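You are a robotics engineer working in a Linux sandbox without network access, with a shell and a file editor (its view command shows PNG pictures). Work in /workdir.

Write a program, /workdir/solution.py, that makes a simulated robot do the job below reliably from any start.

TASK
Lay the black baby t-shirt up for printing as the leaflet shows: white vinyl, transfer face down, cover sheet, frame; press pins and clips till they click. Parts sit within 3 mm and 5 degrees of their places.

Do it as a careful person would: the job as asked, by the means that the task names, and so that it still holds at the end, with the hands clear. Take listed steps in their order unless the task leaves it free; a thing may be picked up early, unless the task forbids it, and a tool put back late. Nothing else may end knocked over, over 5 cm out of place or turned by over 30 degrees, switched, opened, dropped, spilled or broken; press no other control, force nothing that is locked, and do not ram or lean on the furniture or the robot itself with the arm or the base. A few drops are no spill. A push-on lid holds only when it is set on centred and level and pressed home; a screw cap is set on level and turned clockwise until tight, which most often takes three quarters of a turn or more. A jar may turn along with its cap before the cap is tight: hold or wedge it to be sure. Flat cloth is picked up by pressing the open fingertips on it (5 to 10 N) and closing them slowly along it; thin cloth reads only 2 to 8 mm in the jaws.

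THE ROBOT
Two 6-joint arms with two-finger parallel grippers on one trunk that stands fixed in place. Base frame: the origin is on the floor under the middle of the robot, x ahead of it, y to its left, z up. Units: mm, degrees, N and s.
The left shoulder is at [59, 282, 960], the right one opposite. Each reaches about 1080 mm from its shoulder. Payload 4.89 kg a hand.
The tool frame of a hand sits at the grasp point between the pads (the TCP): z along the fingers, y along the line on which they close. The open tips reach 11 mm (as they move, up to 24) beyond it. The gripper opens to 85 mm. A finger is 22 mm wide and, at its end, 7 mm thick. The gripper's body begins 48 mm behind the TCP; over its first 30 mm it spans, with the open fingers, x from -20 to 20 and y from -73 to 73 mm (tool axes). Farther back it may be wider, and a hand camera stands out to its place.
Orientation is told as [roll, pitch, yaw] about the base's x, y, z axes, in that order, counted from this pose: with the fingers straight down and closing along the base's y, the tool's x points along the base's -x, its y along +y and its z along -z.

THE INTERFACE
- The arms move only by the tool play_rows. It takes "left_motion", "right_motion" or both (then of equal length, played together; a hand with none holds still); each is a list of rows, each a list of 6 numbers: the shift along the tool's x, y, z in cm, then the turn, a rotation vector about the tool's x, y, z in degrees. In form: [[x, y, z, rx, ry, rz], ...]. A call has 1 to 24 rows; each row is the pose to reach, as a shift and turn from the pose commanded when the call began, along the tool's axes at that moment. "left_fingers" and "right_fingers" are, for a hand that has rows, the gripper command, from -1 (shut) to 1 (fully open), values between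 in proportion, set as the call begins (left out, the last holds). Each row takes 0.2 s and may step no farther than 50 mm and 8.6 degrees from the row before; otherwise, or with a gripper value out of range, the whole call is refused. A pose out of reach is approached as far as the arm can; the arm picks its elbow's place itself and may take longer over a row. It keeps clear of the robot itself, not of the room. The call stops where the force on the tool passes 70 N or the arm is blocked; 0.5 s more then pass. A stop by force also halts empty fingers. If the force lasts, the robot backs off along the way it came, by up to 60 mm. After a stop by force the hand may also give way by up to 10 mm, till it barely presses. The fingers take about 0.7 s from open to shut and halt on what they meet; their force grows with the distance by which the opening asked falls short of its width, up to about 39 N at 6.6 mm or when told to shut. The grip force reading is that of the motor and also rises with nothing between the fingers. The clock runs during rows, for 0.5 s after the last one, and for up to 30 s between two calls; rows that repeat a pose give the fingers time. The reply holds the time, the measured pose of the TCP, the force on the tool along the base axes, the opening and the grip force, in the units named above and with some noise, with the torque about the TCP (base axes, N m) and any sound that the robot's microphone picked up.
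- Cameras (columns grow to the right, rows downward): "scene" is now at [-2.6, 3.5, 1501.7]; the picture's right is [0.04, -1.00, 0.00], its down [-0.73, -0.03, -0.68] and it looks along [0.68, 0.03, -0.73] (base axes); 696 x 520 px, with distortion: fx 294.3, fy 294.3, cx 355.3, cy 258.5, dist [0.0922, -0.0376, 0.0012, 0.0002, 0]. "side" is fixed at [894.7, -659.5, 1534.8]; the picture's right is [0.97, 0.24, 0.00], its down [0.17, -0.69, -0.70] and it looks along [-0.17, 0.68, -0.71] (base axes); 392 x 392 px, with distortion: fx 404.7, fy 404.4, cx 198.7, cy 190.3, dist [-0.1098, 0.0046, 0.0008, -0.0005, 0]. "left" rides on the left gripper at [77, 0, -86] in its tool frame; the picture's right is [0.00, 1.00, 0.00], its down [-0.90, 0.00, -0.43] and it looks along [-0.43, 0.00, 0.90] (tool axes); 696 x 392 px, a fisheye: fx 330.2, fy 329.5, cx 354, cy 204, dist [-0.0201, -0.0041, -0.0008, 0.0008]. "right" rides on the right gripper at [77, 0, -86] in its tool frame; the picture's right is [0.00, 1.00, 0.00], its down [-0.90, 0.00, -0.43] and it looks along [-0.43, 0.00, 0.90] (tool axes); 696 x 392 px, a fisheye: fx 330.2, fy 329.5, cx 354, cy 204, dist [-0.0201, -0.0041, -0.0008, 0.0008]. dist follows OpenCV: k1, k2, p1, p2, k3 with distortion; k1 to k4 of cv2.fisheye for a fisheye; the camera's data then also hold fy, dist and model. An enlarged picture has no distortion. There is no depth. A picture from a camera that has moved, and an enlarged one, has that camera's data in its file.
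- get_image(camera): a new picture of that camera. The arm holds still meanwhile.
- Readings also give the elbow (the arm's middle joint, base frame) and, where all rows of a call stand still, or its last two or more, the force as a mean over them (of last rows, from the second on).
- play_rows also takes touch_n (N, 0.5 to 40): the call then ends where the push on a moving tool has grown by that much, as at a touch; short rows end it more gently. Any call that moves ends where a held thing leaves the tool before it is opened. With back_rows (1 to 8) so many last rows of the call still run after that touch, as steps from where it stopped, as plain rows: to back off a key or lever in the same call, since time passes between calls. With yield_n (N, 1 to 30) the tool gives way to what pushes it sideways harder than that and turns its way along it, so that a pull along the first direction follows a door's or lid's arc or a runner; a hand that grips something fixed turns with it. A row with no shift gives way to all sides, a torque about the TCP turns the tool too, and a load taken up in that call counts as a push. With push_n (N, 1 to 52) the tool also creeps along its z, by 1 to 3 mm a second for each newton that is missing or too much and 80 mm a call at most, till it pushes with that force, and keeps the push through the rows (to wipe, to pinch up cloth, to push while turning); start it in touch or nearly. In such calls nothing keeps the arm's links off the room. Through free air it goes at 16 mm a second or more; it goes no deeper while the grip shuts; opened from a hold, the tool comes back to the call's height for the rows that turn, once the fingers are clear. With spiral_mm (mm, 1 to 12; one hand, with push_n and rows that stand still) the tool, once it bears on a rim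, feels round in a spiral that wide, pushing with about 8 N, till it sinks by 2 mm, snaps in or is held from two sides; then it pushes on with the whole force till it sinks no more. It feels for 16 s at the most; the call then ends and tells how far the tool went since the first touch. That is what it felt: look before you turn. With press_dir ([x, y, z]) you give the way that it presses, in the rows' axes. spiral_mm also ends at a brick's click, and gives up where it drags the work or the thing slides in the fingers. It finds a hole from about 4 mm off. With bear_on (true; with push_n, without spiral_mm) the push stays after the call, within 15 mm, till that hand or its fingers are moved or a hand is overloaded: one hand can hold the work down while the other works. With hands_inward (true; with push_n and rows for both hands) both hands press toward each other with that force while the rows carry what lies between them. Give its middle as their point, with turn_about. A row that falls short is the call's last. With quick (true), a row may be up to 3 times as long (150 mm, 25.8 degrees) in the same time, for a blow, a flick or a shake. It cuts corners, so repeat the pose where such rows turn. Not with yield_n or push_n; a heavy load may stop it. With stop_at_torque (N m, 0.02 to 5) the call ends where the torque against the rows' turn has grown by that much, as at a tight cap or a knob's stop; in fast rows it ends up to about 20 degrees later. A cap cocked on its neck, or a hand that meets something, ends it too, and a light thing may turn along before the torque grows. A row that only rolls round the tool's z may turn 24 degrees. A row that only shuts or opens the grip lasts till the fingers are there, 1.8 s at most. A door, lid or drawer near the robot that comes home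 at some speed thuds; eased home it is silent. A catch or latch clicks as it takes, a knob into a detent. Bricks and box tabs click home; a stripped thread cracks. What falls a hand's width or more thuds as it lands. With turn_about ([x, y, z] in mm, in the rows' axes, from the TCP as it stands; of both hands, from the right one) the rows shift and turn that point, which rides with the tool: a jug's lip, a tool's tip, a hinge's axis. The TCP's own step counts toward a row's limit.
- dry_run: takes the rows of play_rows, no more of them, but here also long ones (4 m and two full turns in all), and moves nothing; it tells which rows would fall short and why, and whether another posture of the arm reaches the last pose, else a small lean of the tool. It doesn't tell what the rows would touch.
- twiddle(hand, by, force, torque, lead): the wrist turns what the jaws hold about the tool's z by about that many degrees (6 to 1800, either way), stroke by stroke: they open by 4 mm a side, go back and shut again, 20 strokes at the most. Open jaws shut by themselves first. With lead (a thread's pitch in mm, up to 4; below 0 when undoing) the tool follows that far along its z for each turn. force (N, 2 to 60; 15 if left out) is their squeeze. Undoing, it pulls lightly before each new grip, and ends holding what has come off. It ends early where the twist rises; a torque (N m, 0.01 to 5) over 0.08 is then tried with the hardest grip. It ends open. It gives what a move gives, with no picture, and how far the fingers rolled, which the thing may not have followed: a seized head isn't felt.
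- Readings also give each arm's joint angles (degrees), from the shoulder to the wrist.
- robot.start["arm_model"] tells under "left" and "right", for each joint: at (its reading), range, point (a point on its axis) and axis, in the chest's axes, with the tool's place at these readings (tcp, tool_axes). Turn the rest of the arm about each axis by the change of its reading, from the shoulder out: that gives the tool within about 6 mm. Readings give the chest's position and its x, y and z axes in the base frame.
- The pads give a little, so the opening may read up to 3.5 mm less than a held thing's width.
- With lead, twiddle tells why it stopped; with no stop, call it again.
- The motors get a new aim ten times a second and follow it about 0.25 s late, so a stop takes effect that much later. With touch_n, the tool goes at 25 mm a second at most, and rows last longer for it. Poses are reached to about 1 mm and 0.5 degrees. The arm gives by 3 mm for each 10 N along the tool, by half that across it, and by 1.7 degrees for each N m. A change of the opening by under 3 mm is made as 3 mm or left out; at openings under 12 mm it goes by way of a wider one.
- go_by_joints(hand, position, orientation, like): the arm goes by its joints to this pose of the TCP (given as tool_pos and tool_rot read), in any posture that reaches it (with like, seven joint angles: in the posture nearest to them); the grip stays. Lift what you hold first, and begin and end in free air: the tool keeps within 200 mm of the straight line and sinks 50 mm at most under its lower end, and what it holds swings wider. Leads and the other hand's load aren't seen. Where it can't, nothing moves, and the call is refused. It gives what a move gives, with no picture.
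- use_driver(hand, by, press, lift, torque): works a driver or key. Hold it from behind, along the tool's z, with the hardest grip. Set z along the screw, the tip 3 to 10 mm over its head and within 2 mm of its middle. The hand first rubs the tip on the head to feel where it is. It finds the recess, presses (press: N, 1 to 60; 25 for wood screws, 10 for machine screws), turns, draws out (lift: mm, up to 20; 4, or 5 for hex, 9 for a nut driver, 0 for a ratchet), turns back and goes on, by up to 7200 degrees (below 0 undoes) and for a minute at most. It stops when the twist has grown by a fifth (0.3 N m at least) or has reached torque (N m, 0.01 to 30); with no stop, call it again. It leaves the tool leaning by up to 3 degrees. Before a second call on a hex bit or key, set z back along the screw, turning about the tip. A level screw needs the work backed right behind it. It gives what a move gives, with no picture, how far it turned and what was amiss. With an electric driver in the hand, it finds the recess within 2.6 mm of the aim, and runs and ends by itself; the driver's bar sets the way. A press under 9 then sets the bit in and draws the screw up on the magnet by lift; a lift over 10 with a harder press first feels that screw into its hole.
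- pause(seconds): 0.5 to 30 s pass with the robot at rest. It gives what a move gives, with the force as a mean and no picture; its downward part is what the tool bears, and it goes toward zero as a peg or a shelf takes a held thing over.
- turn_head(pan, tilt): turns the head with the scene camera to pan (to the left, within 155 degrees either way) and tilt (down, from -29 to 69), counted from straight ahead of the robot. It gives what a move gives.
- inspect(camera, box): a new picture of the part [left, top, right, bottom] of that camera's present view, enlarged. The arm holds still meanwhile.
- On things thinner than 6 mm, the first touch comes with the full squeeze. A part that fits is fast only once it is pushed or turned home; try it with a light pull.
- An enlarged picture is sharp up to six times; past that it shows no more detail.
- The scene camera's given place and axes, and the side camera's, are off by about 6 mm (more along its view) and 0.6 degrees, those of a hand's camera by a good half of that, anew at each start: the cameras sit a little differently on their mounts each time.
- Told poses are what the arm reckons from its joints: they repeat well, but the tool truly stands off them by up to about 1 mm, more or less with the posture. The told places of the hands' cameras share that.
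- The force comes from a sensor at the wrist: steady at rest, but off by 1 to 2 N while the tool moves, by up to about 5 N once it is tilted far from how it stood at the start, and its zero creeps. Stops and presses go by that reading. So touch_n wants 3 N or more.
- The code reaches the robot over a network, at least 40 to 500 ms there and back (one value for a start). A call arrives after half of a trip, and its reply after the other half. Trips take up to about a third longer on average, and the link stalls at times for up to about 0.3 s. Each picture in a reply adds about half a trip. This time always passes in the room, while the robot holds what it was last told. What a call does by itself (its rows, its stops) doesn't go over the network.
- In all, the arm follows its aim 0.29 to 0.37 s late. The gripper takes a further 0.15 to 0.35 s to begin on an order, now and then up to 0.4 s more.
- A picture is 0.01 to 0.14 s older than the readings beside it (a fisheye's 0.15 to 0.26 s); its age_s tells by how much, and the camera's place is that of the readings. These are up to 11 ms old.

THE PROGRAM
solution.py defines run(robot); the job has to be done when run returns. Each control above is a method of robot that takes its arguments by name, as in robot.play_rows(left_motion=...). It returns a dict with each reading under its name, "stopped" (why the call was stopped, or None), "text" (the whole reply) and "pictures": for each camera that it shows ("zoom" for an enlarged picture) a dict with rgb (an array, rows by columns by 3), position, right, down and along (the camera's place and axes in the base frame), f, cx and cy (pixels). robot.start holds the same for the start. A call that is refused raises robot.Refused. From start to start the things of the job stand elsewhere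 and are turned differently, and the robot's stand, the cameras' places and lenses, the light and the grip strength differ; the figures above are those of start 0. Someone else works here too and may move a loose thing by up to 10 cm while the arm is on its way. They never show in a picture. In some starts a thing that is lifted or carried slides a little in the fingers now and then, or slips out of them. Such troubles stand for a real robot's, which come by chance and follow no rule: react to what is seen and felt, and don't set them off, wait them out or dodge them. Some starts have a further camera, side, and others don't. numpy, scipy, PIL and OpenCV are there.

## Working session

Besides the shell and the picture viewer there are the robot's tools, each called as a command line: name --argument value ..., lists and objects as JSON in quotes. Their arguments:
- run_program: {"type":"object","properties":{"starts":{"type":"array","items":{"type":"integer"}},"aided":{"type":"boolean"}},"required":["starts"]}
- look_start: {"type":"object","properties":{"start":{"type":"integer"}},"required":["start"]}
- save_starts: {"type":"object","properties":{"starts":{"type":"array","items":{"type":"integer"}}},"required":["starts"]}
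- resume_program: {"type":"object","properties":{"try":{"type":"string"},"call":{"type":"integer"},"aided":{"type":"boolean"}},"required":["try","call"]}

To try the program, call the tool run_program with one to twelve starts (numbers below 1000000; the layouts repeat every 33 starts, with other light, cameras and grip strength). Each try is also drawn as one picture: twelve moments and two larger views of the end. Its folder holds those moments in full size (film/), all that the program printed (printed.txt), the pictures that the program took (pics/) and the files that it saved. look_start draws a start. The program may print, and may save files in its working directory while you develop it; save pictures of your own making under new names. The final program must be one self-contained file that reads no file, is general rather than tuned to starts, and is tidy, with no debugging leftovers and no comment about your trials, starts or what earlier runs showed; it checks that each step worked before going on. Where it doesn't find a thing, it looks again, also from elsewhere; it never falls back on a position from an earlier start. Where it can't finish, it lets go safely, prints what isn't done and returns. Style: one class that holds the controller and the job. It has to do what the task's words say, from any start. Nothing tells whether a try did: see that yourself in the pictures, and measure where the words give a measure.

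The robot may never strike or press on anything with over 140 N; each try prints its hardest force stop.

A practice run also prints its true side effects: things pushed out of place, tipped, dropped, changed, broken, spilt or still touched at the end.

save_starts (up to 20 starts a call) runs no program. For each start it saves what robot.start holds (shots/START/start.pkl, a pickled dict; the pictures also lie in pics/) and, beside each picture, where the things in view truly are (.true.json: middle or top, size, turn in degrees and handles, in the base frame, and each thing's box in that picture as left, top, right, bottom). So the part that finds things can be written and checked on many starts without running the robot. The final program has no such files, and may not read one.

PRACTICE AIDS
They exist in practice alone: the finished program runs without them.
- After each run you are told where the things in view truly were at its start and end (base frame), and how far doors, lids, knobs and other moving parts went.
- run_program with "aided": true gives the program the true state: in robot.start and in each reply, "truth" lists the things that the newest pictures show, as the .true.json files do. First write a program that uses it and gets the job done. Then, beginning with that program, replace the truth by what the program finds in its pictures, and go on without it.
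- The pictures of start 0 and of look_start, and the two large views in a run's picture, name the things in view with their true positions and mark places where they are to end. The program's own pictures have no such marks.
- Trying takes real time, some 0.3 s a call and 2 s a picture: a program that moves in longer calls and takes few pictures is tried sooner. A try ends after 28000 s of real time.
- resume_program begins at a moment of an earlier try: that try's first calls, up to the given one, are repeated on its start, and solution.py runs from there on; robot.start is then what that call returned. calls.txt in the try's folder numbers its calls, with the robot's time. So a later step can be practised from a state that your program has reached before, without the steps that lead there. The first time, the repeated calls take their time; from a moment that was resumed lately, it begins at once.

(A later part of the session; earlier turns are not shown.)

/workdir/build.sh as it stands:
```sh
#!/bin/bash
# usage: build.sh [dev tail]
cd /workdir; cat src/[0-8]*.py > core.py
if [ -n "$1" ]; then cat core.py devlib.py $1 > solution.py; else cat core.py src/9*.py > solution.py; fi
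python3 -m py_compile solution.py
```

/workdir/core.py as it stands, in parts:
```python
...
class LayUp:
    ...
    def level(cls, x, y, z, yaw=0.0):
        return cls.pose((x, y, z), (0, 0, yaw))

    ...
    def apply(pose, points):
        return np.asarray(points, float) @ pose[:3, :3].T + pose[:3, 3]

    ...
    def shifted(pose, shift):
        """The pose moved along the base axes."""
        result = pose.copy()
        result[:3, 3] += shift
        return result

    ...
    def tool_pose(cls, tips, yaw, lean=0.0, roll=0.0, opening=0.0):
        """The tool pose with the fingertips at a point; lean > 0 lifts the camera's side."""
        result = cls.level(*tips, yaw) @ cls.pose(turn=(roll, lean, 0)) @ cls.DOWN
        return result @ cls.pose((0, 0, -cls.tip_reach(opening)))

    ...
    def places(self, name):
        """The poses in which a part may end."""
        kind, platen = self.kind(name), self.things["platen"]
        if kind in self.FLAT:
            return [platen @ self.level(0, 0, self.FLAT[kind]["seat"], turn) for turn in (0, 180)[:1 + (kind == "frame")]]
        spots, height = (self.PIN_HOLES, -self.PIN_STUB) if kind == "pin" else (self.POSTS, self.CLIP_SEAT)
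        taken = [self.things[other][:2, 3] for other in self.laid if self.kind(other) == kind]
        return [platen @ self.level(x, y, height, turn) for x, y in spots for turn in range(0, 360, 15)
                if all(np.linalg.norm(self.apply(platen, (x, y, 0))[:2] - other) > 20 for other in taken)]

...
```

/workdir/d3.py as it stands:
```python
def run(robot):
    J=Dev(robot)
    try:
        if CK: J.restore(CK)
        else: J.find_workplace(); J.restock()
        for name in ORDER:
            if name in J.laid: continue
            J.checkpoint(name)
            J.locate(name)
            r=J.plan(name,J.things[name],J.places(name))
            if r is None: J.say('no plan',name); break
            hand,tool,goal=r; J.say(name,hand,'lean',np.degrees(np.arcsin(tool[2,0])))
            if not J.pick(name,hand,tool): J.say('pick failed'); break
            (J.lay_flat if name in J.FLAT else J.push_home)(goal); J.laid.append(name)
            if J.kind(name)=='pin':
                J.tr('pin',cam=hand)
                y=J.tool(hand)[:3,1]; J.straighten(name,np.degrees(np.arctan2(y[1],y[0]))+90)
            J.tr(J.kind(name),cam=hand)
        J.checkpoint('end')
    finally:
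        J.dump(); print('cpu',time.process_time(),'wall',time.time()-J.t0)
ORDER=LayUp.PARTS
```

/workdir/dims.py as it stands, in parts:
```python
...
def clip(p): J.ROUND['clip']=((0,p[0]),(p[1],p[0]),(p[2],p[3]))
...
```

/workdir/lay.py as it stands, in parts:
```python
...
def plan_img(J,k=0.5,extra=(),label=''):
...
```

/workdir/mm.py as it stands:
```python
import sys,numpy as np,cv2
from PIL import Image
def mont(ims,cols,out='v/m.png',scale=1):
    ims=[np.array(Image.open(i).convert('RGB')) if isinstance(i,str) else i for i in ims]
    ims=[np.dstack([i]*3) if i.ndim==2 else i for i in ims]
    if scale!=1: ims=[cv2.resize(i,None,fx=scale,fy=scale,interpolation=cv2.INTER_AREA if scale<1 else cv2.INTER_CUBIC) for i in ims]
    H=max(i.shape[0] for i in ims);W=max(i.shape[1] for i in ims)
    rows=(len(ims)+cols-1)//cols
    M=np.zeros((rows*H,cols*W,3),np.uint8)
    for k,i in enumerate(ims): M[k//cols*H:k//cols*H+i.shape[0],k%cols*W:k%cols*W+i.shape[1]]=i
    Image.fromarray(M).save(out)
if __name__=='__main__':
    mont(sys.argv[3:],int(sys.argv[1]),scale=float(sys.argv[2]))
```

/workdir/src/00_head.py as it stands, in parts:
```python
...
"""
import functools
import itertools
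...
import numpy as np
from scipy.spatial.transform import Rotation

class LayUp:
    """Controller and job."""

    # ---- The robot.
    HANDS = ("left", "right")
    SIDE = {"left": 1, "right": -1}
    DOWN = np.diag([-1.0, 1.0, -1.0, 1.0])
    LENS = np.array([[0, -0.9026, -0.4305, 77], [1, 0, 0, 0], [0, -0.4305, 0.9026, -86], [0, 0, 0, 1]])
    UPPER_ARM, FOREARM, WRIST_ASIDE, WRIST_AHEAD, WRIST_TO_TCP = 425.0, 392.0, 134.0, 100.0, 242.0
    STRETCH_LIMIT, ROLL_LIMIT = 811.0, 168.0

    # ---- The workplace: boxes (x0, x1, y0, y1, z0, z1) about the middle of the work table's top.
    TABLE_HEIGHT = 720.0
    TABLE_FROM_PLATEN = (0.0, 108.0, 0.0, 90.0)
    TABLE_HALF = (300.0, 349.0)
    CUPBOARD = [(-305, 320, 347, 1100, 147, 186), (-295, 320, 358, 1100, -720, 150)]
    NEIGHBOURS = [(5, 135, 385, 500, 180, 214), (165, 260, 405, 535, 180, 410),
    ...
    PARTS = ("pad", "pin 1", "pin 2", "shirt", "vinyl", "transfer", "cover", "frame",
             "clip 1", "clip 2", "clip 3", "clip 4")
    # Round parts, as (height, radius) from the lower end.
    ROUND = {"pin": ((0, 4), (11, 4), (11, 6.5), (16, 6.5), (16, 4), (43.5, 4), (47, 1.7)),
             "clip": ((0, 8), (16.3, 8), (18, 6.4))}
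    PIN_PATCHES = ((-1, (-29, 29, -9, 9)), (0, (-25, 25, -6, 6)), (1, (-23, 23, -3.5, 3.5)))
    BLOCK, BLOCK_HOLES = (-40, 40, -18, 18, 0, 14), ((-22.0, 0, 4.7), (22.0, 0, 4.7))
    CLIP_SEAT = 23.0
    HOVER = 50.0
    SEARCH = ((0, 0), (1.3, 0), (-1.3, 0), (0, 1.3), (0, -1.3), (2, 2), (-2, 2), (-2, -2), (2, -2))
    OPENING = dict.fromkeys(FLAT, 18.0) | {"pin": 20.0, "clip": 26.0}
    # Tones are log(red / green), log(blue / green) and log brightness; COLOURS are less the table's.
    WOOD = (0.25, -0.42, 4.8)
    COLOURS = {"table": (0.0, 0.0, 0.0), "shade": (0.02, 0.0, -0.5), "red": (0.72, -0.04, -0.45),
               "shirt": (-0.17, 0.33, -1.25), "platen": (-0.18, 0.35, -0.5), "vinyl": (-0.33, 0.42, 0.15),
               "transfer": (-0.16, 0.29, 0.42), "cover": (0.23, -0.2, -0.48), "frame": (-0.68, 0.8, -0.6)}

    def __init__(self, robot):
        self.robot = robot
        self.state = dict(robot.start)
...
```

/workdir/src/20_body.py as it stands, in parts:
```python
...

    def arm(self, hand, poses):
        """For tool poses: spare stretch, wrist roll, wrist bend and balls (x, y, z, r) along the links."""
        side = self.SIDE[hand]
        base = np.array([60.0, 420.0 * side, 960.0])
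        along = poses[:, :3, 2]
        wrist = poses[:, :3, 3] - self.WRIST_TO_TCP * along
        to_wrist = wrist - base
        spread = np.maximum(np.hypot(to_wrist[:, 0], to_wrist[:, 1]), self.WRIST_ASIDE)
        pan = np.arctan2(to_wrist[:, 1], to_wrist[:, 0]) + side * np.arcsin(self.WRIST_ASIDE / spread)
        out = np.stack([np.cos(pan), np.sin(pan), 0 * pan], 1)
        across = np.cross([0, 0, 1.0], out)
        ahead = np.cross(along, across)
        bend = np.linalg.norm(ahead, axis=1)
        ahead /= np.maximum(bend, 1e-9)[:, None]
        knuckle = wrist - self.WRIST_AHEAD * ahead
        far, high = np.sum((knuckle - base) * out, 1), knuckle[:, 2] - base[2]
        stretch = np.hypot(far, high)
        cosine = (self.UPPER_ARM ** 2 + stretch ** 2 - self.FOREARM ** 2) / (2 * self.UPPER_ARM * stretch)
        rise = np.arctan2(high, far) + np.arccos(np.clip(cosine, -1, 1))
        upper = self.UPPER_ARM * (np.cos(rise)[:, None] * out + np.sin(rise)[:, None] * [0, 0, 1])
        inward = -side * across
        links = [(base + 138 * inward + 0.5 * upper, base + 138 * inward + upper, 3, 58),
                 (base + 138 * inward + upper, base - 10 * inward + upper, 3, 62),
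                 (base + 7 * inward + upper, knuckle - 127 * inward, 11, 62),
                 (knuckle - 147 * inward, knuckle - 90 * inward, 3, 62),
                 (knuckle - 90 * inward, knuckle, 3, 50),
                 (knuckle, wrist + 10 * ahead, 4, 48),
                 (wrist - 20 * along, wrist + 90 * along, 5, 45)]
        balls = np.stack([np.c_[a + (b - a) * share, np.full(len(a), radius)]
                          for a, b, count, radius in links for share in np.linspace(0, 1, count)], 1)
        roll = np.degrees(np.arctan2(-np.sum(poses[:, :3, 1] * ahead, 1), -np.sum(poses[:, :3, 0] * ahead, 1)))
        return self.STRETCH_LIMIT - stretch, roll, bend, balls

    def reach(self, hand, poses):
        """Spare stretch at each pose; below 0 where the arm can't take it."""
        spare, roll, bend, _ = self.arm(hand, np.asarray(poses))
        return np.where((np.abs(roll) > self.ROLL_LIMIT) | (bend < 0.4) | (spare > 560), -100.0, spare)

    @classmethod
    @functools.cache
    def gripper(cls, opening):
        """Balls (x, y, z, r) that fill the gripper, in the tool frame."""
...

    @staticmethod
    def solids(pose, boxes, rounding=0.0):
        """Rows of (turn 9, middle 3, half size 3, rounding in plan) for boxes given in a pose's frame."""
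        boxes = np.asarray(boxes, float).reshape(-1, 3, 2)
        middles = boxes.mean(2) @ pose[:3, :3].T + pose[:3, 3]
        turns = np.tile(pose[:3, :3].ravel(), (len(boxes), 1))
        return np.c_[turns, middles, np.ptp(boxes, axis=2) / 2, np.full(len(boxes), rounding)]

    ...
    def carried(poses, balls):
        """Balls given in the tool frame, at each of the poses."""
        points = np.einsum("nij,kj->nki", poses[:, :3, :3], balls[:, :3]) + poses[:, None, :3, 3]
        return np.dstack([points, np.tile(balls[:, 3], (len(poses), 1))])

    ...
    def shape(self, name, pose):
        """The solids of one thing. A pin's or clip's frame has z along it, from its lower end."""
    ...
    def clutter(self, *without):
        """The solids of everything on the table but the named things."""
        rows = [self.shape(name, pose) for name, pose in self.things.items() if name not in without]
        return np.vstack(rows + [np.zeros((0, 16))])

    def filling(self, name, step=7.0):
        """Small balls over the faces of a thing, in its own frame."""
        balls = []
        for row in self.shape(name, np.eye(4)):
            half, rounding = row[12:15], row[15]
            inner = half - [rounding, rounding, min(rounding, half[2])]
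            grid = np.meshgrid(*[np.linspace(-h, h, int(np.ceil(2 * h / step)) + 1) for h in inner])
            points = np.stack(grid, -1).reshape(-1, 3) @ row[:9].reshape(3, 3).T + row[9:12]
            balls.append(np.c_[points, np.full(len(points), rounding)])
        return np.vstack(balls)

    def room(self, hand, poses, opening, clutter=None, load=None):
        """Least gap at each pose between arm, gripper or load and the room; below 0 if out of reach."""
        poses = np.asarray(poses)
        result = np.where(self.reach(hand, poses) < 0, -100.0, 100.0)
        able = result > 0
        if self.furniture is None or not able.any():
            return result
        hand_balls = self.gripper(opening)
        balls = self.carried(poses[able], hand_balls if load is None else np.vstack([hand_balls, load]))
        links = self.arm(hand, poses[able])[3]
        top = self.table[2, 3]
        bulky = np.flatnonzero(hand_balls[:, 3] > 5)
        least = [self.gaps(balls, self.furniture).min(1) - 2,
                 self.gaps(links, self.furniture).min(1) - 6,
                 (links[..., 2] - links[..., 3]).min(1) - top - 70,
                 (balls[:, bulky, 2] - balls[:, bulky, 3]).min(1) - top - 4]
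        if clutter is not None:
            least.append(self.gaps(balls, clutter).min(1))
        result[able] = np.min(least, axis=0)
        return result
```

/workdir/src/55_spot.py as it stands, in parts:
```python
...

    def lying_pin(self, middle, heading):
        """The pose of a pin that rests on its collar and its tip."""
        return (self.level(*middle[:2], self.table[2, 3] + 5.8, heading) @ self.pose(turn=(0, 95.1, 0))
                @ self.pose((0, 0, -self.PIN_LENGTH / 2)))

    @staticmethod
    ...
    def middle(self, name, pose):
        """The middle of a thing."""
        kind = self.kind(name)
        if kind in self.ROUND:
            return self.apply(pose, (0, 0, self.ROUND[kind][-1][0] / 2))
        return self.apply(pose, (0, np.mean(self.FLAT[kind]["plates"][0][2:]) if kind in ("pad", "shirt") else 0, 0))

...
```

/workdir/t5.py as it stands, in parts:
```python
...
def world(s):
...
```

```bash
cd /workdir && python3 - <<'E'
s=open('src/20_body.py').read()
old=s[s.index('    def arm(self, hand, poses):'):s.index('    @classmethod\n    @functools.cache\n    def gripper')]
new='''    def arm(self, hand, poses):
        """The arm's posture at tool poses: its spare stretch, its wrist's roll and bend, and its joints' places."""
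        side = self.SIDE[hand]
        base = np.multiply(self.SHOULDER, (1, side, 1))
        along = poses[:, :3, 2]
        wrist = poses[:, :3, 3] - self.WRIST_TO_TCP * along
        to_wrist = wrist - base
        spread = np.maximum(np.hypot(to_wrist[:, 0], to_wrist[:, 1]), self.WRIST_ASIDE)
        pan = np.arctan2(to_wrist[:, 1], to_wrist[:, 0]) + side * np.arcsin(self.WRIST_ASIDE / spread)
        out = np.stack([np.cos(pan), np.sin(pan), 0 * pan], 1)
        across = np.cross([0, 0, 1.0], out)
        ahead = np.cross(along, across)
        bend = np.linalg.norm(ahead, axis=1)
        ahead /= np.maximum(bend, 1e-9)[:, None]
        knuckle = wrist - self.WRIST_AHEAD * ahead
        far, high = np.sum((knuckle - base) * out, 1), knuckle[:, 2] - base[2]
        stretch = np.hypot(far, high)
        cosine = (self.UPPER_ARM ** 2 + stretch ** 2 - self.FOREARM ** 2) / (2 * self.UPPER_ARM * stretch)
        rise = np.arctan2(high, far) + np.arccos(np.clip(cosine, -1, 1))
        elbow = base + self.UPPER_ARM * (np.cos(rise)[:, None] * out + np.sin(rise)[:, None] * [0, 0, 1])
        roll = np.degrees(np.arctan2(-np.sum(poses[:, :3, 1] * ahead, 1), -np.sum(poses[:, :3, 0] * ahead, 1)))
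        return self.STRETCH_LIMIT - stretch, roll, bend, (base, elbow, knuckle, wrist, -side * across)

    def links(self, hand, poses):
        """Balls (x, y, z, r) along the arm's links at tool poses."""
        base, elbow, knuckle, wrist, inward = self.arm(hand, poses)[3]
        along = poses[:, :3, 2]
        links = [((base + elbow) / 2 + 138 * inward, elbow + 138 * inward, 3, 58),
                 (elbow + 138 * inward, elbow - 10 * inward, 3, 62),
                 (elbow + 7 * inward, knuckle - 127 * inward, 11, 62),
                 (knuckle - 147 * inward, knuckle - 90 * inward, 3, 62),
                 (knuckle - 90 * inward, knuckle, 3, 50),
                 (knuckle, wrist + 0.1 * (wrist - knuckle), 4, 48),
                 (wrist - 20 * along, wrist + 90 * along, 5, 45)]
        return np.stack([np.c_[a + (b - a) * share, np.full(len(a), radius)]
                         for a, b, count, radius in links for share in np.linspace(0, 1, count)], 1)

    def reach(self, hand, poses):
        """Spare stretch at each pose; below 0 where the arm can't take it."""
        spare, roll, bend, _ = self.arm(hand, np.asarray(poses))
        return np.where((np.abs(roll) > self.ROLL_LIMIT) | (bend < 0.4) | (spare > 560), -100.0, spare)

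'''
s=s.replace(old,new).replace("links = self.arm(hand, poses[able])[3]","links = self.links(hand, poses[able])")
s=s.replace('''    def filling(self, name, step=7.0):''','''    def filling(self, name, step=10.0):''')
s=s.replace('''        rows = [self.shape(name, pose) for name, pose in self.things.items() if name not in without]''','''        rows = [self.shape(name, pose) for name, pose in self.things.items() if name not in without]''')
open('src/20_body.py','w').write(s)
s=open('src/00_head.py').read()
s=s.replace("    UPPER_ARM,","    SHOULDER = (60.0, 420.0, 960.0)\n    UPPER_ARM,",1).replace("import functools","import collections\nimport functools")
s=s.replace('''    OPENING = dict.fromkeys(FLAT, 18.0) | {"pin": 20.0, "clip": 26.0}
''','''    # A hold: the tool's pose in the thing's frame, the opening to come with and the width held.
    Hold = collections.namedtuple("Hold", "cost hand grip opening width")
    # A move: "lay" a part in its place, "shift" it on the table or "drag" it; out clears the platen first.
    Move = collections.namedtuple("Move", "how hold goal out")
''')
open('src/00_head.py','w').write(s)
s=open('src/55_spot.py').read()
old=s[s.index('    def lying_pin('):s.index('    @staticmethod\n    def likeness')]
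new='''    def lying_pin(self, middle, heading):
        """The pose of a pin that rests on its collar and its tip."""
        return self.level(*middle[:2], self.table[2, 3], heading) @ self.resting("pin")

'''
s=s.replace(old,new)
open('src/55_spot.py','w').write(s)
E
cat > src/60_plan.py <<'E'

    # ------------------------------------------------------------------ planning

    @classmethod
    def resting(cls, kind):
        """A thing's pose on the table, in a level frame there; a pin rests on its collar and its tip."""
        if kind != "pin":
            return np.eye(4)
        return cls.pose((0, 0, 5.8), (0, 95.1, 0)) @ cls.pose((0, 0, -cls.PIN_LENGTH / 2))

    @classmethod
    def upright_grip(cls, floor, top, yaw, lean, aside=0.0, width=0.0):
        """The tool pose round something upright at the origin, with the fingers' lowest edge at a height."""
        height = floor + 11 * abs(np.sin(np.radians(lean)))
        along = aside - np.tan(np.radians(lean)) * max(top - height, 0) / 2
        return cls.level(0, 0, 0, yaw) @ cls.tool_pose((along, 0, height), 0, lean, opening=width)

    @classmethod
    def pin_grip(cls, station, slope, flip):
        """The tool pose across a lying pin, this far from its foot; slope > 0 leans toward its tip."""
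        sine, cosine = np.sin(np.radians(slope)), np.cos(np.radians(slope))
        along = station - cls.PIN_LENGTH / 2 - 11 * cosine * np.clip(slope / 25, -1, 1)
        return cls.tool_pose((along, 0, 0.8 + 11 * abs(sine)), flip, -slope if flip else slope)

    @classmethod
    @functools.cache
    def grips(cls, kind, any_way):
        """Grips on a resting thing, without a hand: those by which it can be laid or, if asked, any."""
        found, product = [], itertools.product
        if kind in cls.FLAT:
            floor = cls.FLAT[kind]["thick"] + 2.5
            for (x, y, turn, width, gauge, top), flip, lean in product(cls.FLAT[kind]["tabs"], (0, 180), range(-48, 49, 8)):
                tab = cls.level(x, y, 0, turn)
                found.append((abs(lean) / 4, tab @ cls.upright_grip(floor, top, flip, lean), 18.0, gauge))
                if any_way and gauge > 2:
                    found += [(6 + abs(lean) / 4 + abs(aside), tab @ cls.upright_grip(floor, top, flip + 90, lean, aside, width),
                               width + 12.0, width) for aside in (0, -6, 6)]
        elif kind == "clip":
            found = [(abs(lean) / 2 + 1.5 * abs(aside), cls.upright_grip(4, cls.CLIP_HEIGHT, yaw, lean, aside), 26.0, 16.0)
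                     for yaw, lean, aside in product(range(0, 360, 10), range(-30, 41, 10), (0, -3, 3, -6, 6))]
        elif not any_way:
            found = [(abs(station - 34) / 3, cls.pin_grip(station, slope, flip), 20.0, 8.0)
                     for station, slope, flip in product((31, 34, 37, 40), range(30, 61, 5), (0, 180))
                     if station - 22 * np.cos(np.radians(slope)) + 6 * np.sin(np.radians(slope)) > 18]
        else:
            found = [(abs(station - 22) / 4 + abs(slope) / 5, cls.pin_grip(station, slope, flip), 22.0, 13.0)
                     for station, slope, flip in product(range(-2, 47, 4), range(-50, 51, 10), (0, 180))
                     if station > 2 or slope >= 0]
            for skew, aside, flip in product(range(-18, 19, 6), np.arange(-7.5, 8, 1.5), (90, 270)):
                if abs(aside) + cls.PIN_LENGTH / 2 * abs(np.sin(np.radians(skew))) < 8.3:
                    found.append((10 + abs(skew) / 3 + abs(aside) / 2, cls.upright_grip(0.8, 0, flip + skew, 0, aside, 47),
                                  58.0, cls.PIN_LENGTH))
        back = np.linalg.inv(cls.resting(kind))
        return [cls.Hold(cost, None, back @ grip, opening, width) for cost, grip, opening, width in found]

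    def lifts(self, name, out=(0, 0, 0)):
        """The shifts of the hand as it comes down to a resting thing and as it lifts it."""
        heights = (0, 20, self.HOVER, self.HOVER + 30 * (name in self.FLAT))
        shifts = {(0, 0, height) for height in heights[:3]} | {(*out[:2], height) for height in heights}
        return sorted(shifts, key=lambda shift: shift[2])

    def ease(self, hand, tools, opening, clutter, shifts):
        """A cost for how tight a hand finds these poses, each shifted in all these ways; infinite if too tight."""
        costs = np.full(len(tools), np.inf)
        spare = self.reach(hand, tools)
        index = np.flatnonzero(spare > 6)
        gap = np.full(len(index), 100.0)
        for shift in shifts:
            if len(index):
                gap = np.minimum(gap, self.room(hand, tools[index] + self.pose(shift) - np.eye(4), opening, clutter))
                index, gap = index[gap > 1.2], gap[gap > 1.2]
        costs[index] = 20 / gap + np.maximum(50 - spare[index], 0) / 8
        return costs

    def holds(self, grips, pose, clutter, shifts):
        """The holds that either hand can take with these grips on a thing at a pose, the best first."""
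        found = []
        for hand, opening in itertools.product(self.HANDS, {grip.opening for grip in grips}):
            group = [grip for grip in grips if grip.opening == opening]
            costs = self.ease(hand, pose @ np.array([grip.grip for grip in group]), opening, clutter, shifts)
            found += [grip._replace(cost=grip.cost + cost, hand=hand) for grip, cost in zip(group, costs) if cost < np.inf]
        return sorted(found, key=lambda hold: hold.cost)

    def varied(self, holds, count):
        """The best few of the holds, none much like another."""
        chosen = []
        for hold in holds:
            if len(chosen) < count and all(
                    hold.hand != other.hand or np.abs(hold.grip - other.grip)[:3, :3].max() > 0.2 for other in chosen):
                chosen.append(hold)
        return chosen

    def best_holds(self, holds, poses, clutter, shifts):
        """For each of a thing's poses, the least cost of one of the holds there, and which it is."""
        costs = np.array([hold.cost + self.ease(hold.hand, poses @ hold.grip, hold.opening, clutter, shifts)
                          for hold in holds])
        return costs.min(0), costs.argmin(0)

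    def reach_costs(self, holds, poses):
        """The same by the arms' reach alone."""
        spare = np.array([self.reach(hold.hand, poses @ hold.grip) for hold in holds])
        costs = np.where(spare > 6, np.maximum(60 - spare, 0) / 6, np.inf) + [[hold.cost] for hold in holds]
        return costs.min(0)

    def places(self, name):
        """The poses in which a part may end."""
        kind, platen = self.kind(name), self.things["platen"]
        if kind in self.FLAT:
            turns = (0, 180) if kind == "frame" else (0,)
            return np.array([platen @ self.level(0, 0, self.FLAT[kind]["seat"], turn) for turn in turns])
        spots, height = (self.PIN_HOLES, -self.PIN_STUB) if kind == "pin" else (self.POSTS, self.CLIP_SEAT)
        taken = [self.things[other][:2, 3] for other in self.laid if self.kind(other) == kind]
        return np.array([platen @ self.level(x, y, height, turn) for x, y in spots for turn in range(0, 360, 15)
                         if all(np.linalg.norm(self.apply(platen, (x, y, 0))[:2] - other) > 20 for other in taken)])

    def lay_with(self, name, hold, clutter):
        """The hold with the cost of laying the part by it added, and the place that is easiest."""
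        goals = self.places(name)
        tools = goals @ hold.grip
        costs = self.ease(hold.hand, tools, hold.opening, clutter, self.lifts(name))
        costs += np.degrees(np.arccos(np.clip(-tools[:, 2, 2], -1, 1))) / 20
        return hold._replace(cost=hold.cost + costs.min()), goals[costs.argmin()]

    def way_out(self, name, pose, clutter):
        """The level shift that draws a resting thing clear of the platen's overhang, or None."""
        balls = self.carried(pose[None], self.filling(name, 5.0))[0]
        platen = self.solids(self.things["platen"], [(*self.PLATEN, -200, 200)])
        if self.gaps(balls, platen).min() > 3:
            return np.zeros(3)
        others = np.vstack([self.furniture, clutter[np.linalg.norm(clutter[:, 9:11] - platen[0, 9:11], axis=1) > 1]])
        least = min(self.gaps(balls + (0, 0, 2.5, 0), others).min() - 0.5, 1.5)
        ways = [np.array([np.cos(angle), np.sin(angle), 0, 0]) for angle in np.radians(np.arange(0, 360, 15))]
        for distance in range(2, 70, 2):
            ways = [way for way in ways if self.gaps(balls + distance * way + (0, 0, 2.5, 0), others).min() > least]
            gaps = [self.gaps(balls + distance * way, platen).min() for way in ways]
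            if ways and max(gaps) > 4:
                return distance * ways[np.argmax(gaps)][:3]
        return None

    def plan_lay(self, name, pose, clutter):
        """The best move straight to the part's place, or None."""
        out = self.way_out(name, pose, clutter)
        if out is None:
            return None
        holds = self.holds(self.grips(self.kind(name), False), pose, clutter, self.lifts(name, out))
        options = [self.lay_with(name, hold, clutter) for hold in (self.varied(holds, 8) if "clip" in name else holds[:40])]
        hold, goal = min(options, key=lambda option: option[0].cost, default=(None, None))
        return self.Move("lay", hold, goal, out) if hold and hold.cost < np.inf else None

    def free_space(self, name, clutter, keep_clear=None):
        """A function that tells how far a resting thing, at each of many poses, is from all else on the table."""
        step, half = 3.0, np.array(self.TABLE_HALF)
        grid = np.dstack(np.meshgrid(*[np.arange(-h, h + step, step) for h in half], [0.4], indexing="ij"))
        points = self.apply(self.table, grid)
        free = self.gaps(np.dstack([points, np.zeros(points.shape[:2])]), np.vstack([self.furniture, clutter]))
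        free = np.minimum(free, (half - np.abs(grid[..., :2])).min(2))
        if keep_clear is not None:
            free = np.minimum(free, cKDTree(keep_clear[:, :2]).query(points[..., :2])[0] - 15)
        balls = self.filling(name, 12.0)
        balls = balls[np.unique(self.apply(self.resting(self.kind(name)), balls[:, :3])[:, :2].round(), axis=0,
                                return_index=True)[1]]

        def clearance(poses):
            at = self.carried(np.linalg.inv(self.table) @ poses, balls)
            cells = np.clip(np.round((at[..., :2] + half) / step).astype(int), 0, np.subtract(free.shape, 1))
            return (free[cells[..., 0], cells[..., 1]] - at[..., 3]).min(1)
        return clearance

    def plan_shift(self, name, pose, clutter, keep_clear=None):
        """A move to a free spot on the table from which the part can be laid, or None."""
        kind, out = self.kind(name), self.way_out(name, pose, clutter)
        holds = [] if out is None else self.holds(self.grips(kind, True), pose, clutter, self.lifts(name, out))
        if not holds:
            return None
        holds = self.varied(holds, 14)
        onward = self.varied([grip._replace(hand=hand) for grip in sorted(self.grips(kind, False), key=lambda grip: grip.cost)
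                              for hand in self.HANDS], 8 if kind == "clip" else 60)
        if keep_clear is None:
            onward = [self.lay_with(name, hold, clutter)[0] for hold in onward]
            onward = [hold for hold in onward if hold.cost < np.inf]
        if not onward:
            return None
        clearance = self.free_space(name, clutter, keep_clear)
        step, least = (12, 7) if kind in self.FLAT else (25, 16)
        places = np.array(list(itertools.product(*[np.arange(50 - h, h - 49, step) for h in self.TABLE_HALF])))
        spots, costs = [], []
        for yaw in range(0, 360, 15):
            poses = np.tile(self.level(0, 0, 0, yaw), (len(places), 1, 1))
            poses[:, :2, 3] = places
            poses = self.table @ poses @ self.resting(kind)
            free = clearance(poses)
            spots.append(poses[free > least])
            costs.append(20 * least / np.minimum(free[free > least], 3.5 * least))
        spots = np.concatenate(spots)
        if not len(spots):
            return None
        costs = np.concatenate(costs) + np.linalg.norm(spots[:, :3, 3] - pose[:3, 3], axis=1) / 60
        guess = costs + self.reach_costs(holds, spots) + self.reach_costs(onward, spots)
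        order = np.argsort(guess)[:min(np.isfinite(guess).sum(), 1500)]
        options = []
        for first in range(0, len(order), 60):
            index = order[first:first + 60]
            there, which = self.best_holds(holds, spots[index], clutter, self.lifts(name))
            index, which, there = index[there < np.inf], which[there < np.inf], there[there < np.inf]
            if len(index):
                totals = costs[index] + there + self.best_holds(onward, spots[index], clutter, self.lifts(name))[0]
                options += [option for option in zip(totals, which, index) if option[0] < np.inf]
            if len(options) > 10:
                break
        if not options:
            return None
        _, which, index = min(options)
        return self.Move("shift", holds[which], spots[index], out)

    @classmethod
    @functools.cache
    def presses(cls, kind):
        """Ways to set the fingertips on top of a resting thing, for dragging it."""
        if kind == "pin":
            back = np.linalg.inv(cls.resting(kind))
            return [cls.Hold(abs(aside), None, back @ cls.level(-10, 0, 0, yaw) @ cls.tool_pose((aside, 0, 13), 0), 0.0, 0.0)
                    for yaw in range(0, 360, 10) for aside in (0, -3.5, 3.5, -7, 7)]
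        x0, x1, y0, y1, _, top = cls.CLOTH if kind == "shirt" else (*cls.FLAT[kind]["plates"][0], 0, cls.FLAT[kind]["thick"])
        found = []
        for x, y, yaw, lean, opening in itertools.product(
                np.linspace(x0 + 14, x1 - 14, 5), np.linspace(y0 + 14, y1 - 14, 5), range(0, 360, 15),
                range(-48, 49, 12), (0.0, 44.0)):
            grip = cls.level(x, y, 0, yaw) @ cls.upright_grip(top, 0, 0, lean, width=opening)
            tips = cls.apply(cls.level(x, y, 0, yaw), [(0, -opening / 2, 0), (0, opening / 2, 0)])[:, :2]
            if np.all((tips > (x0 + 12, y0 + 12)) & (tips < (x1 - 12, y1 - 12))):
                off_centre = np.hypot(x - (x0 + x1) / 2, y - (y0 + y1) / 2)
                found.append(cls.Hold(abs(lean) / 8 + off_centre / 8 + 5 * (opening == 0), None, grip, opening, 0.0))
        return found

    def plan_drag(self, name, pose, clutter):
        """A straight drag under the fingertips to where the thing can be gripped, or None."""
        kind = self.kind(name)
        if kind not in ("pad", "shirt", "pin"):
            return None
        clearance = self.free_space(name, clutter)
        start = clearance(pose[None])[0]
        if kind == "pin":
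            heading = np.arctan2(pose[1, 2], pose[0, 2])
            headings, lengths = heading + np.radians([0, 180]), np.arange(5.0, 130, 5)
        else:
            headings, lengths = np.radians(np.arange(0, 360, 5)), np.arange(10.0, 300, 10)
        shifts = []
        for heading in headings:
            way = np.outer(lengths, (np.cos(heading), np.sin(heading), 0))
            free = clearance(np.array([self.shifted(pose, shift) for shift in way]))
            fine = np.cumprod(free >= np.minimum(start - 2.5 + lengths / 30, 8)).astype(bool)
            shifts += [(length / 25 + 40 / np.clip(free[:i + 1], 2, 20).mean(), shift)
                       for i, (length, shift) in enumerate(zip(lengths[fine], way[fine]))]
        if not shifts:
            return None
        goals = np.array([self.shifted(pose, shift) for _, shift in shifts])
        grips = [grip._replace(hand=hand) for grip in sorted(self.grips(kind, True), key=lambda grip: grip.cost)
                 for hand in self.HANDS]
        grips = self.varied(grips, 80)
        costs = np.array([cost for cost, _ in shifts])
        guess = costs + self.reach_costs(grips, goals)
        order = np.argsort(guess)[:min(np.isfinite(guess).sum(), 200)]
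        if not len(order):
            return None
        totals = costs[order] + self.best_holds(grips, goals[order], clutter, self.lifts(name))[0]
        tabs = self.shape(name, pose)[-1:] if kind in self.FLAT else np.zeros((0, 16))
        presses = self.presses(kind)
        presses = [press for press, spare in zip(presses, np.max(
            [self.reach(hand, pose @ np.array([press.grip for press in presses])) for hand in self.HANDS], 0)) if spare > 6]
        presses = sorted(presses, key=lambda press: press.cost)[:1500]
        presses = self.holds(presses, pose, np.vstack([clutter, tabs]), self.lifts(name)[:3]) if presses else []
        for index in order[np.argsort(totals)[:min(np.isfinite(totals).sum(), 10)]]:
            shift = shifts[index][1] * min(1.0, self.DRAG_STEP / np.linalg.norm(shifts[index][1]))
            way = [shift / 2, shift, shift + (0, 0, self.HOVER)]
            for press in presses[:60]:
                if self.ease(press.hand, (pose @ press.grip)[None], press.opening, clutter, way)[0] < np.inf:
                    return self.Move("drag", press, self.shifted(pose, shift), shifts[index][1])
        return None

    def swept(self, name, pose, move):
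        """Balls that fill the room that a move takes up near the table."""
        poses = [self.shifted(pose, share * move.out) for share in np.linspace(0, 1, 12)] + [move.goal]
        tools = np.array([pose, poses[-2], move.goal]) @ move.hold.grip
        balls = np.vstack([self.carried(np.array(poses), self.filling(name)).reshape(-1, 4),
                           self.carried(tools, self.gripper(move.hold.opening)).reshape(-1, 4)])
        return balls[balls[:, 2] - balls[:, 3] < self.table[2, 3] + 30]

    def next_move(self, name):
        """What to move next, and how, to get a part laid: the part itself or a pin or clip in its way."""
        pose = self.things[name]
        small = [other for other in self.things
                 if self.kind(other) in self.ROUND and other != name and other not in self.laid]
        for planners in ((self.plan_lay, self.plan_shift), (self.plan_drag,)):
            for planner in planners:
                move = planner(name, pose, self.clutter(name))
                if move:
                    return name, move
            for planner in planners if small else ():
                move = planner(name, pose, self.clutter(name, *small))
                if move:
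                    swept = self.swept(name, pose, move)
                    gaps = {other: self.gaps(swept, self.shape(other, self.things[other])).min() for other in small}
                    for other in sorted((other for other in small if gaps[other] < 18), key=gaps.get):
                        aside = (self.plan_shift(other, self.things[other], self.clutter(other), swept)
                                 or self.plan_drag(other, self.things[other], self.clutter(other)))
                        if aside:
                            return other, aside
        return name, None
E
python3 - <<'E'
s=open('/workdir/src/00_head.py').read()
s=s.replace("from scipy.spatial.transform","from scipy.spatial import cKDTree\nfrom scipy.spatial.transform").replace("    HOVER = 50.0\n","    HOVER, DRAG_STEP = 50.0, 90.0\n")
open('/workdir/src/00_head.py','w').write(s)
E
cat > t6.py <<'E'
from lay import *
def simulate(J,ims=None,label=''):
    out=[]; ok=True
    for name in J.PARTS:
        for step in range(10):
            t=time.time(); n,m=J.next_move(name); t=time.time()-t
            if m is None: out.append(f'{name.upper()}:NONE'); ok=False
            if m is None or (m.how!='lay'):
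                if ims is not None: ims.append(plan_img(J,extra=[(n,m.goal)] if m else [],label=f'{label} {n} '+(f'{m.how} {m.hold.hand} w{m.hold.width:.0f} c{m.hold.cost:.0f}' if m else 'NONE')))
            if m is None: J.things[name]=J.places(name)[0]; break
            T=J.things[n]@m.hold.grip; sl=np.degrees(np.arcsin(T[2,0]))
            if m.how!='lay' or m.hold.cost>18 or np.any(m.out) or t>5: out.append(f"{n}:{m.how}:{m.hold.hand[0]}{sl:.0f}/w{m.hold.width:.0f}/c{m.hold.cost:.0f}"+(f"/out{np.linalg.norm(m.out):.0f}" if np.any(m.out) else '')+(f'({t:.0f}s)' if t>5 else ''))
            J.things[n]=m.goal
            if m.how=='lay': break
        else: out.append(name+':LOOP'); ok=False; J.things[name]=J.places(name)[0]
        J.laid.append(name)
    return ok,out
if __name__=='__main__':
    ims=[]
    for s in map(int,sys.argv[1:]):
        t=time.time(); ok,out=simulate(world(s),ims,str(s)); print(s,'OK' if ok else 'FAIL',' '.join(out),f'{time.time()-t:.0f}s',flush=True)
    if ims: mont(ims[:25],5,out=f'v/p{sys.argv[1]}.png')
E
./build.sh d3.py; export OMP_NUM_THREADS=1 OPENBLAS_NUM_THREADS=1; (timeout 560 python3 t6.py 0 1 2 3 4 > /tmp/o1 2>&1 &  timeout 560 python3 t6.py 5 6 7 8 9 >/tmp/o2 2>&1; wait); cat /tmp/o1 /tmp/o2
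```

```text
0 FAIL pad:shift:l0/w26/c8 pin 1:lay:r45/w8/c7/out2 pin 2:shift:l-0/w13/c2 shirt:lay:l16/w3/c19 clip 1:lay:r-10/w16/c23/out4 CLIP 4:NONE 18s
1 OK pin 2:drag:l-0/w0/c11/out80 shirt:drag:r-36/w0/c23/out210 shirt:drag:r-36/w0/c7/out120 shirt:shift:r-40/w36/c21 frame:lay:r-8/w3/c13/out4 18s
2 OK pin 2:shift:l-20/w13/c14 shirt:shift:l8/w3/c7 frame:lay:l-8/w3/c14/out16 17s
3 OK shirt:drag:l12/w0/c8/out170 shirt:shift:l24/w3/c12(6s) clip 2:lay:l10/w16/c22/out4 18s
4 OK pad:drag:l0/w0/c1/out40(9s) pin 1:shift:l-0/w13/c2 shirt:drag:l36/w0/c7/out80 shirt:shift:l-8/w36/c9 frame:lay:r0/w3/c12/out4 31s
5 OK pin 2:shift:l-20/w13/c6 shirt:shift:l8/w36/c13 cover:lay:l0/w1/c5/out16 17s
6 OK pin 1:drag:l-0/w0/c13/out100 pin 2:drag:l-0/w0/c3/out75 pin 2:shift:r0/w13/c1 shirt:drag:r36/w0/c10/out200 shirt:drag:l0/w0/c1/out110 17s
7 FAIL pin 1:shift:l-0/w13/c3 shirt:drag:l48/w0/c14/out160 shirt:drag:l12/w0/c3/out80 shirt:shift:l0/w3/c2 clip 4:shift:l0/w16/c1 clip 4:shift:l0/w16/c1(5s) clip 4:shift:l0/w16/c1(6s) clip 4:shift:l0/w16/c1(7s) clip 4:shift:l0/w16/c1(6s) clip 4:shift:l0/w16/c1(6s) clip 4:shift:l0/w16/c1(8s) clip 4:shift:l0/w16/c1(9s) clip 4:shift:l0/w16/c1(8s) clip 4:shift:l0/w16/c1(9s) clip 4:LOOP 81s
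8 OK pin 2:shift:l-0/w47/c15 shirt:shift:l0/w36/c21(5s) clip 4:lay:l0/w16/c24/out2 19s
9 OK pad:shift:l0/w26/c16/out30 pin 2:lay:r40/w8/c20 clip 1:shift:l0/w16/c1 shirt:drag:l36/w0/c11/out200 shirt:drag:l0/w0/c2/out90 shirt:shift:l0/w3/c3(6s) frame:lay:r-16/w3/c15/out2 34s
```

```bash
cd /workdir && python3 - <<'E'
s=open('src/60_plan.py').read()
s=s.replace('''        """The best few of the holds, none much like another."""
        chosen = []
        for hold in holds:
            if len(chosen) < count and all(
                    hold.hand != other.hand or np.abs(hold.grip - other.grip)[:3, :3].max() > 0.2 for other in chosen):
                chosen.append(hold)
        return chosen
''','''        """The best few of the holds for each hand, none much like another."""
        chosen = {hand: [] for hand in self.HANDS}
        for hold in holds:
            others = chosen[hold.hand]
            if len(others) < count and all(np.abs(hold.grip - other.grip)[:3, :3].max() > 0.2 for other in others):
                others.append(hold)
        return sum(chosen.values(), [])
''')
s=s.replace("self.varied(holds, 8) if \"clip\" in name else holds[:40]","self.varied(holds, 6) if \"clip\" in name else holds[:40]")
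s=s.replace("holds = self.varied(holds, 14)","holds = self.varied(holds, 8)").replace('8 if kind == "clip" else 60','4 if kind == "clip" else 30').replace("self.varied(grips, 80)","self.varied(grips, 40)")
open('src/60_plan.py','w').write(s)
E
./build.sh d3.py; python3 mm.py 1 0.8 v/p0.png
```

```text
(no output)
```

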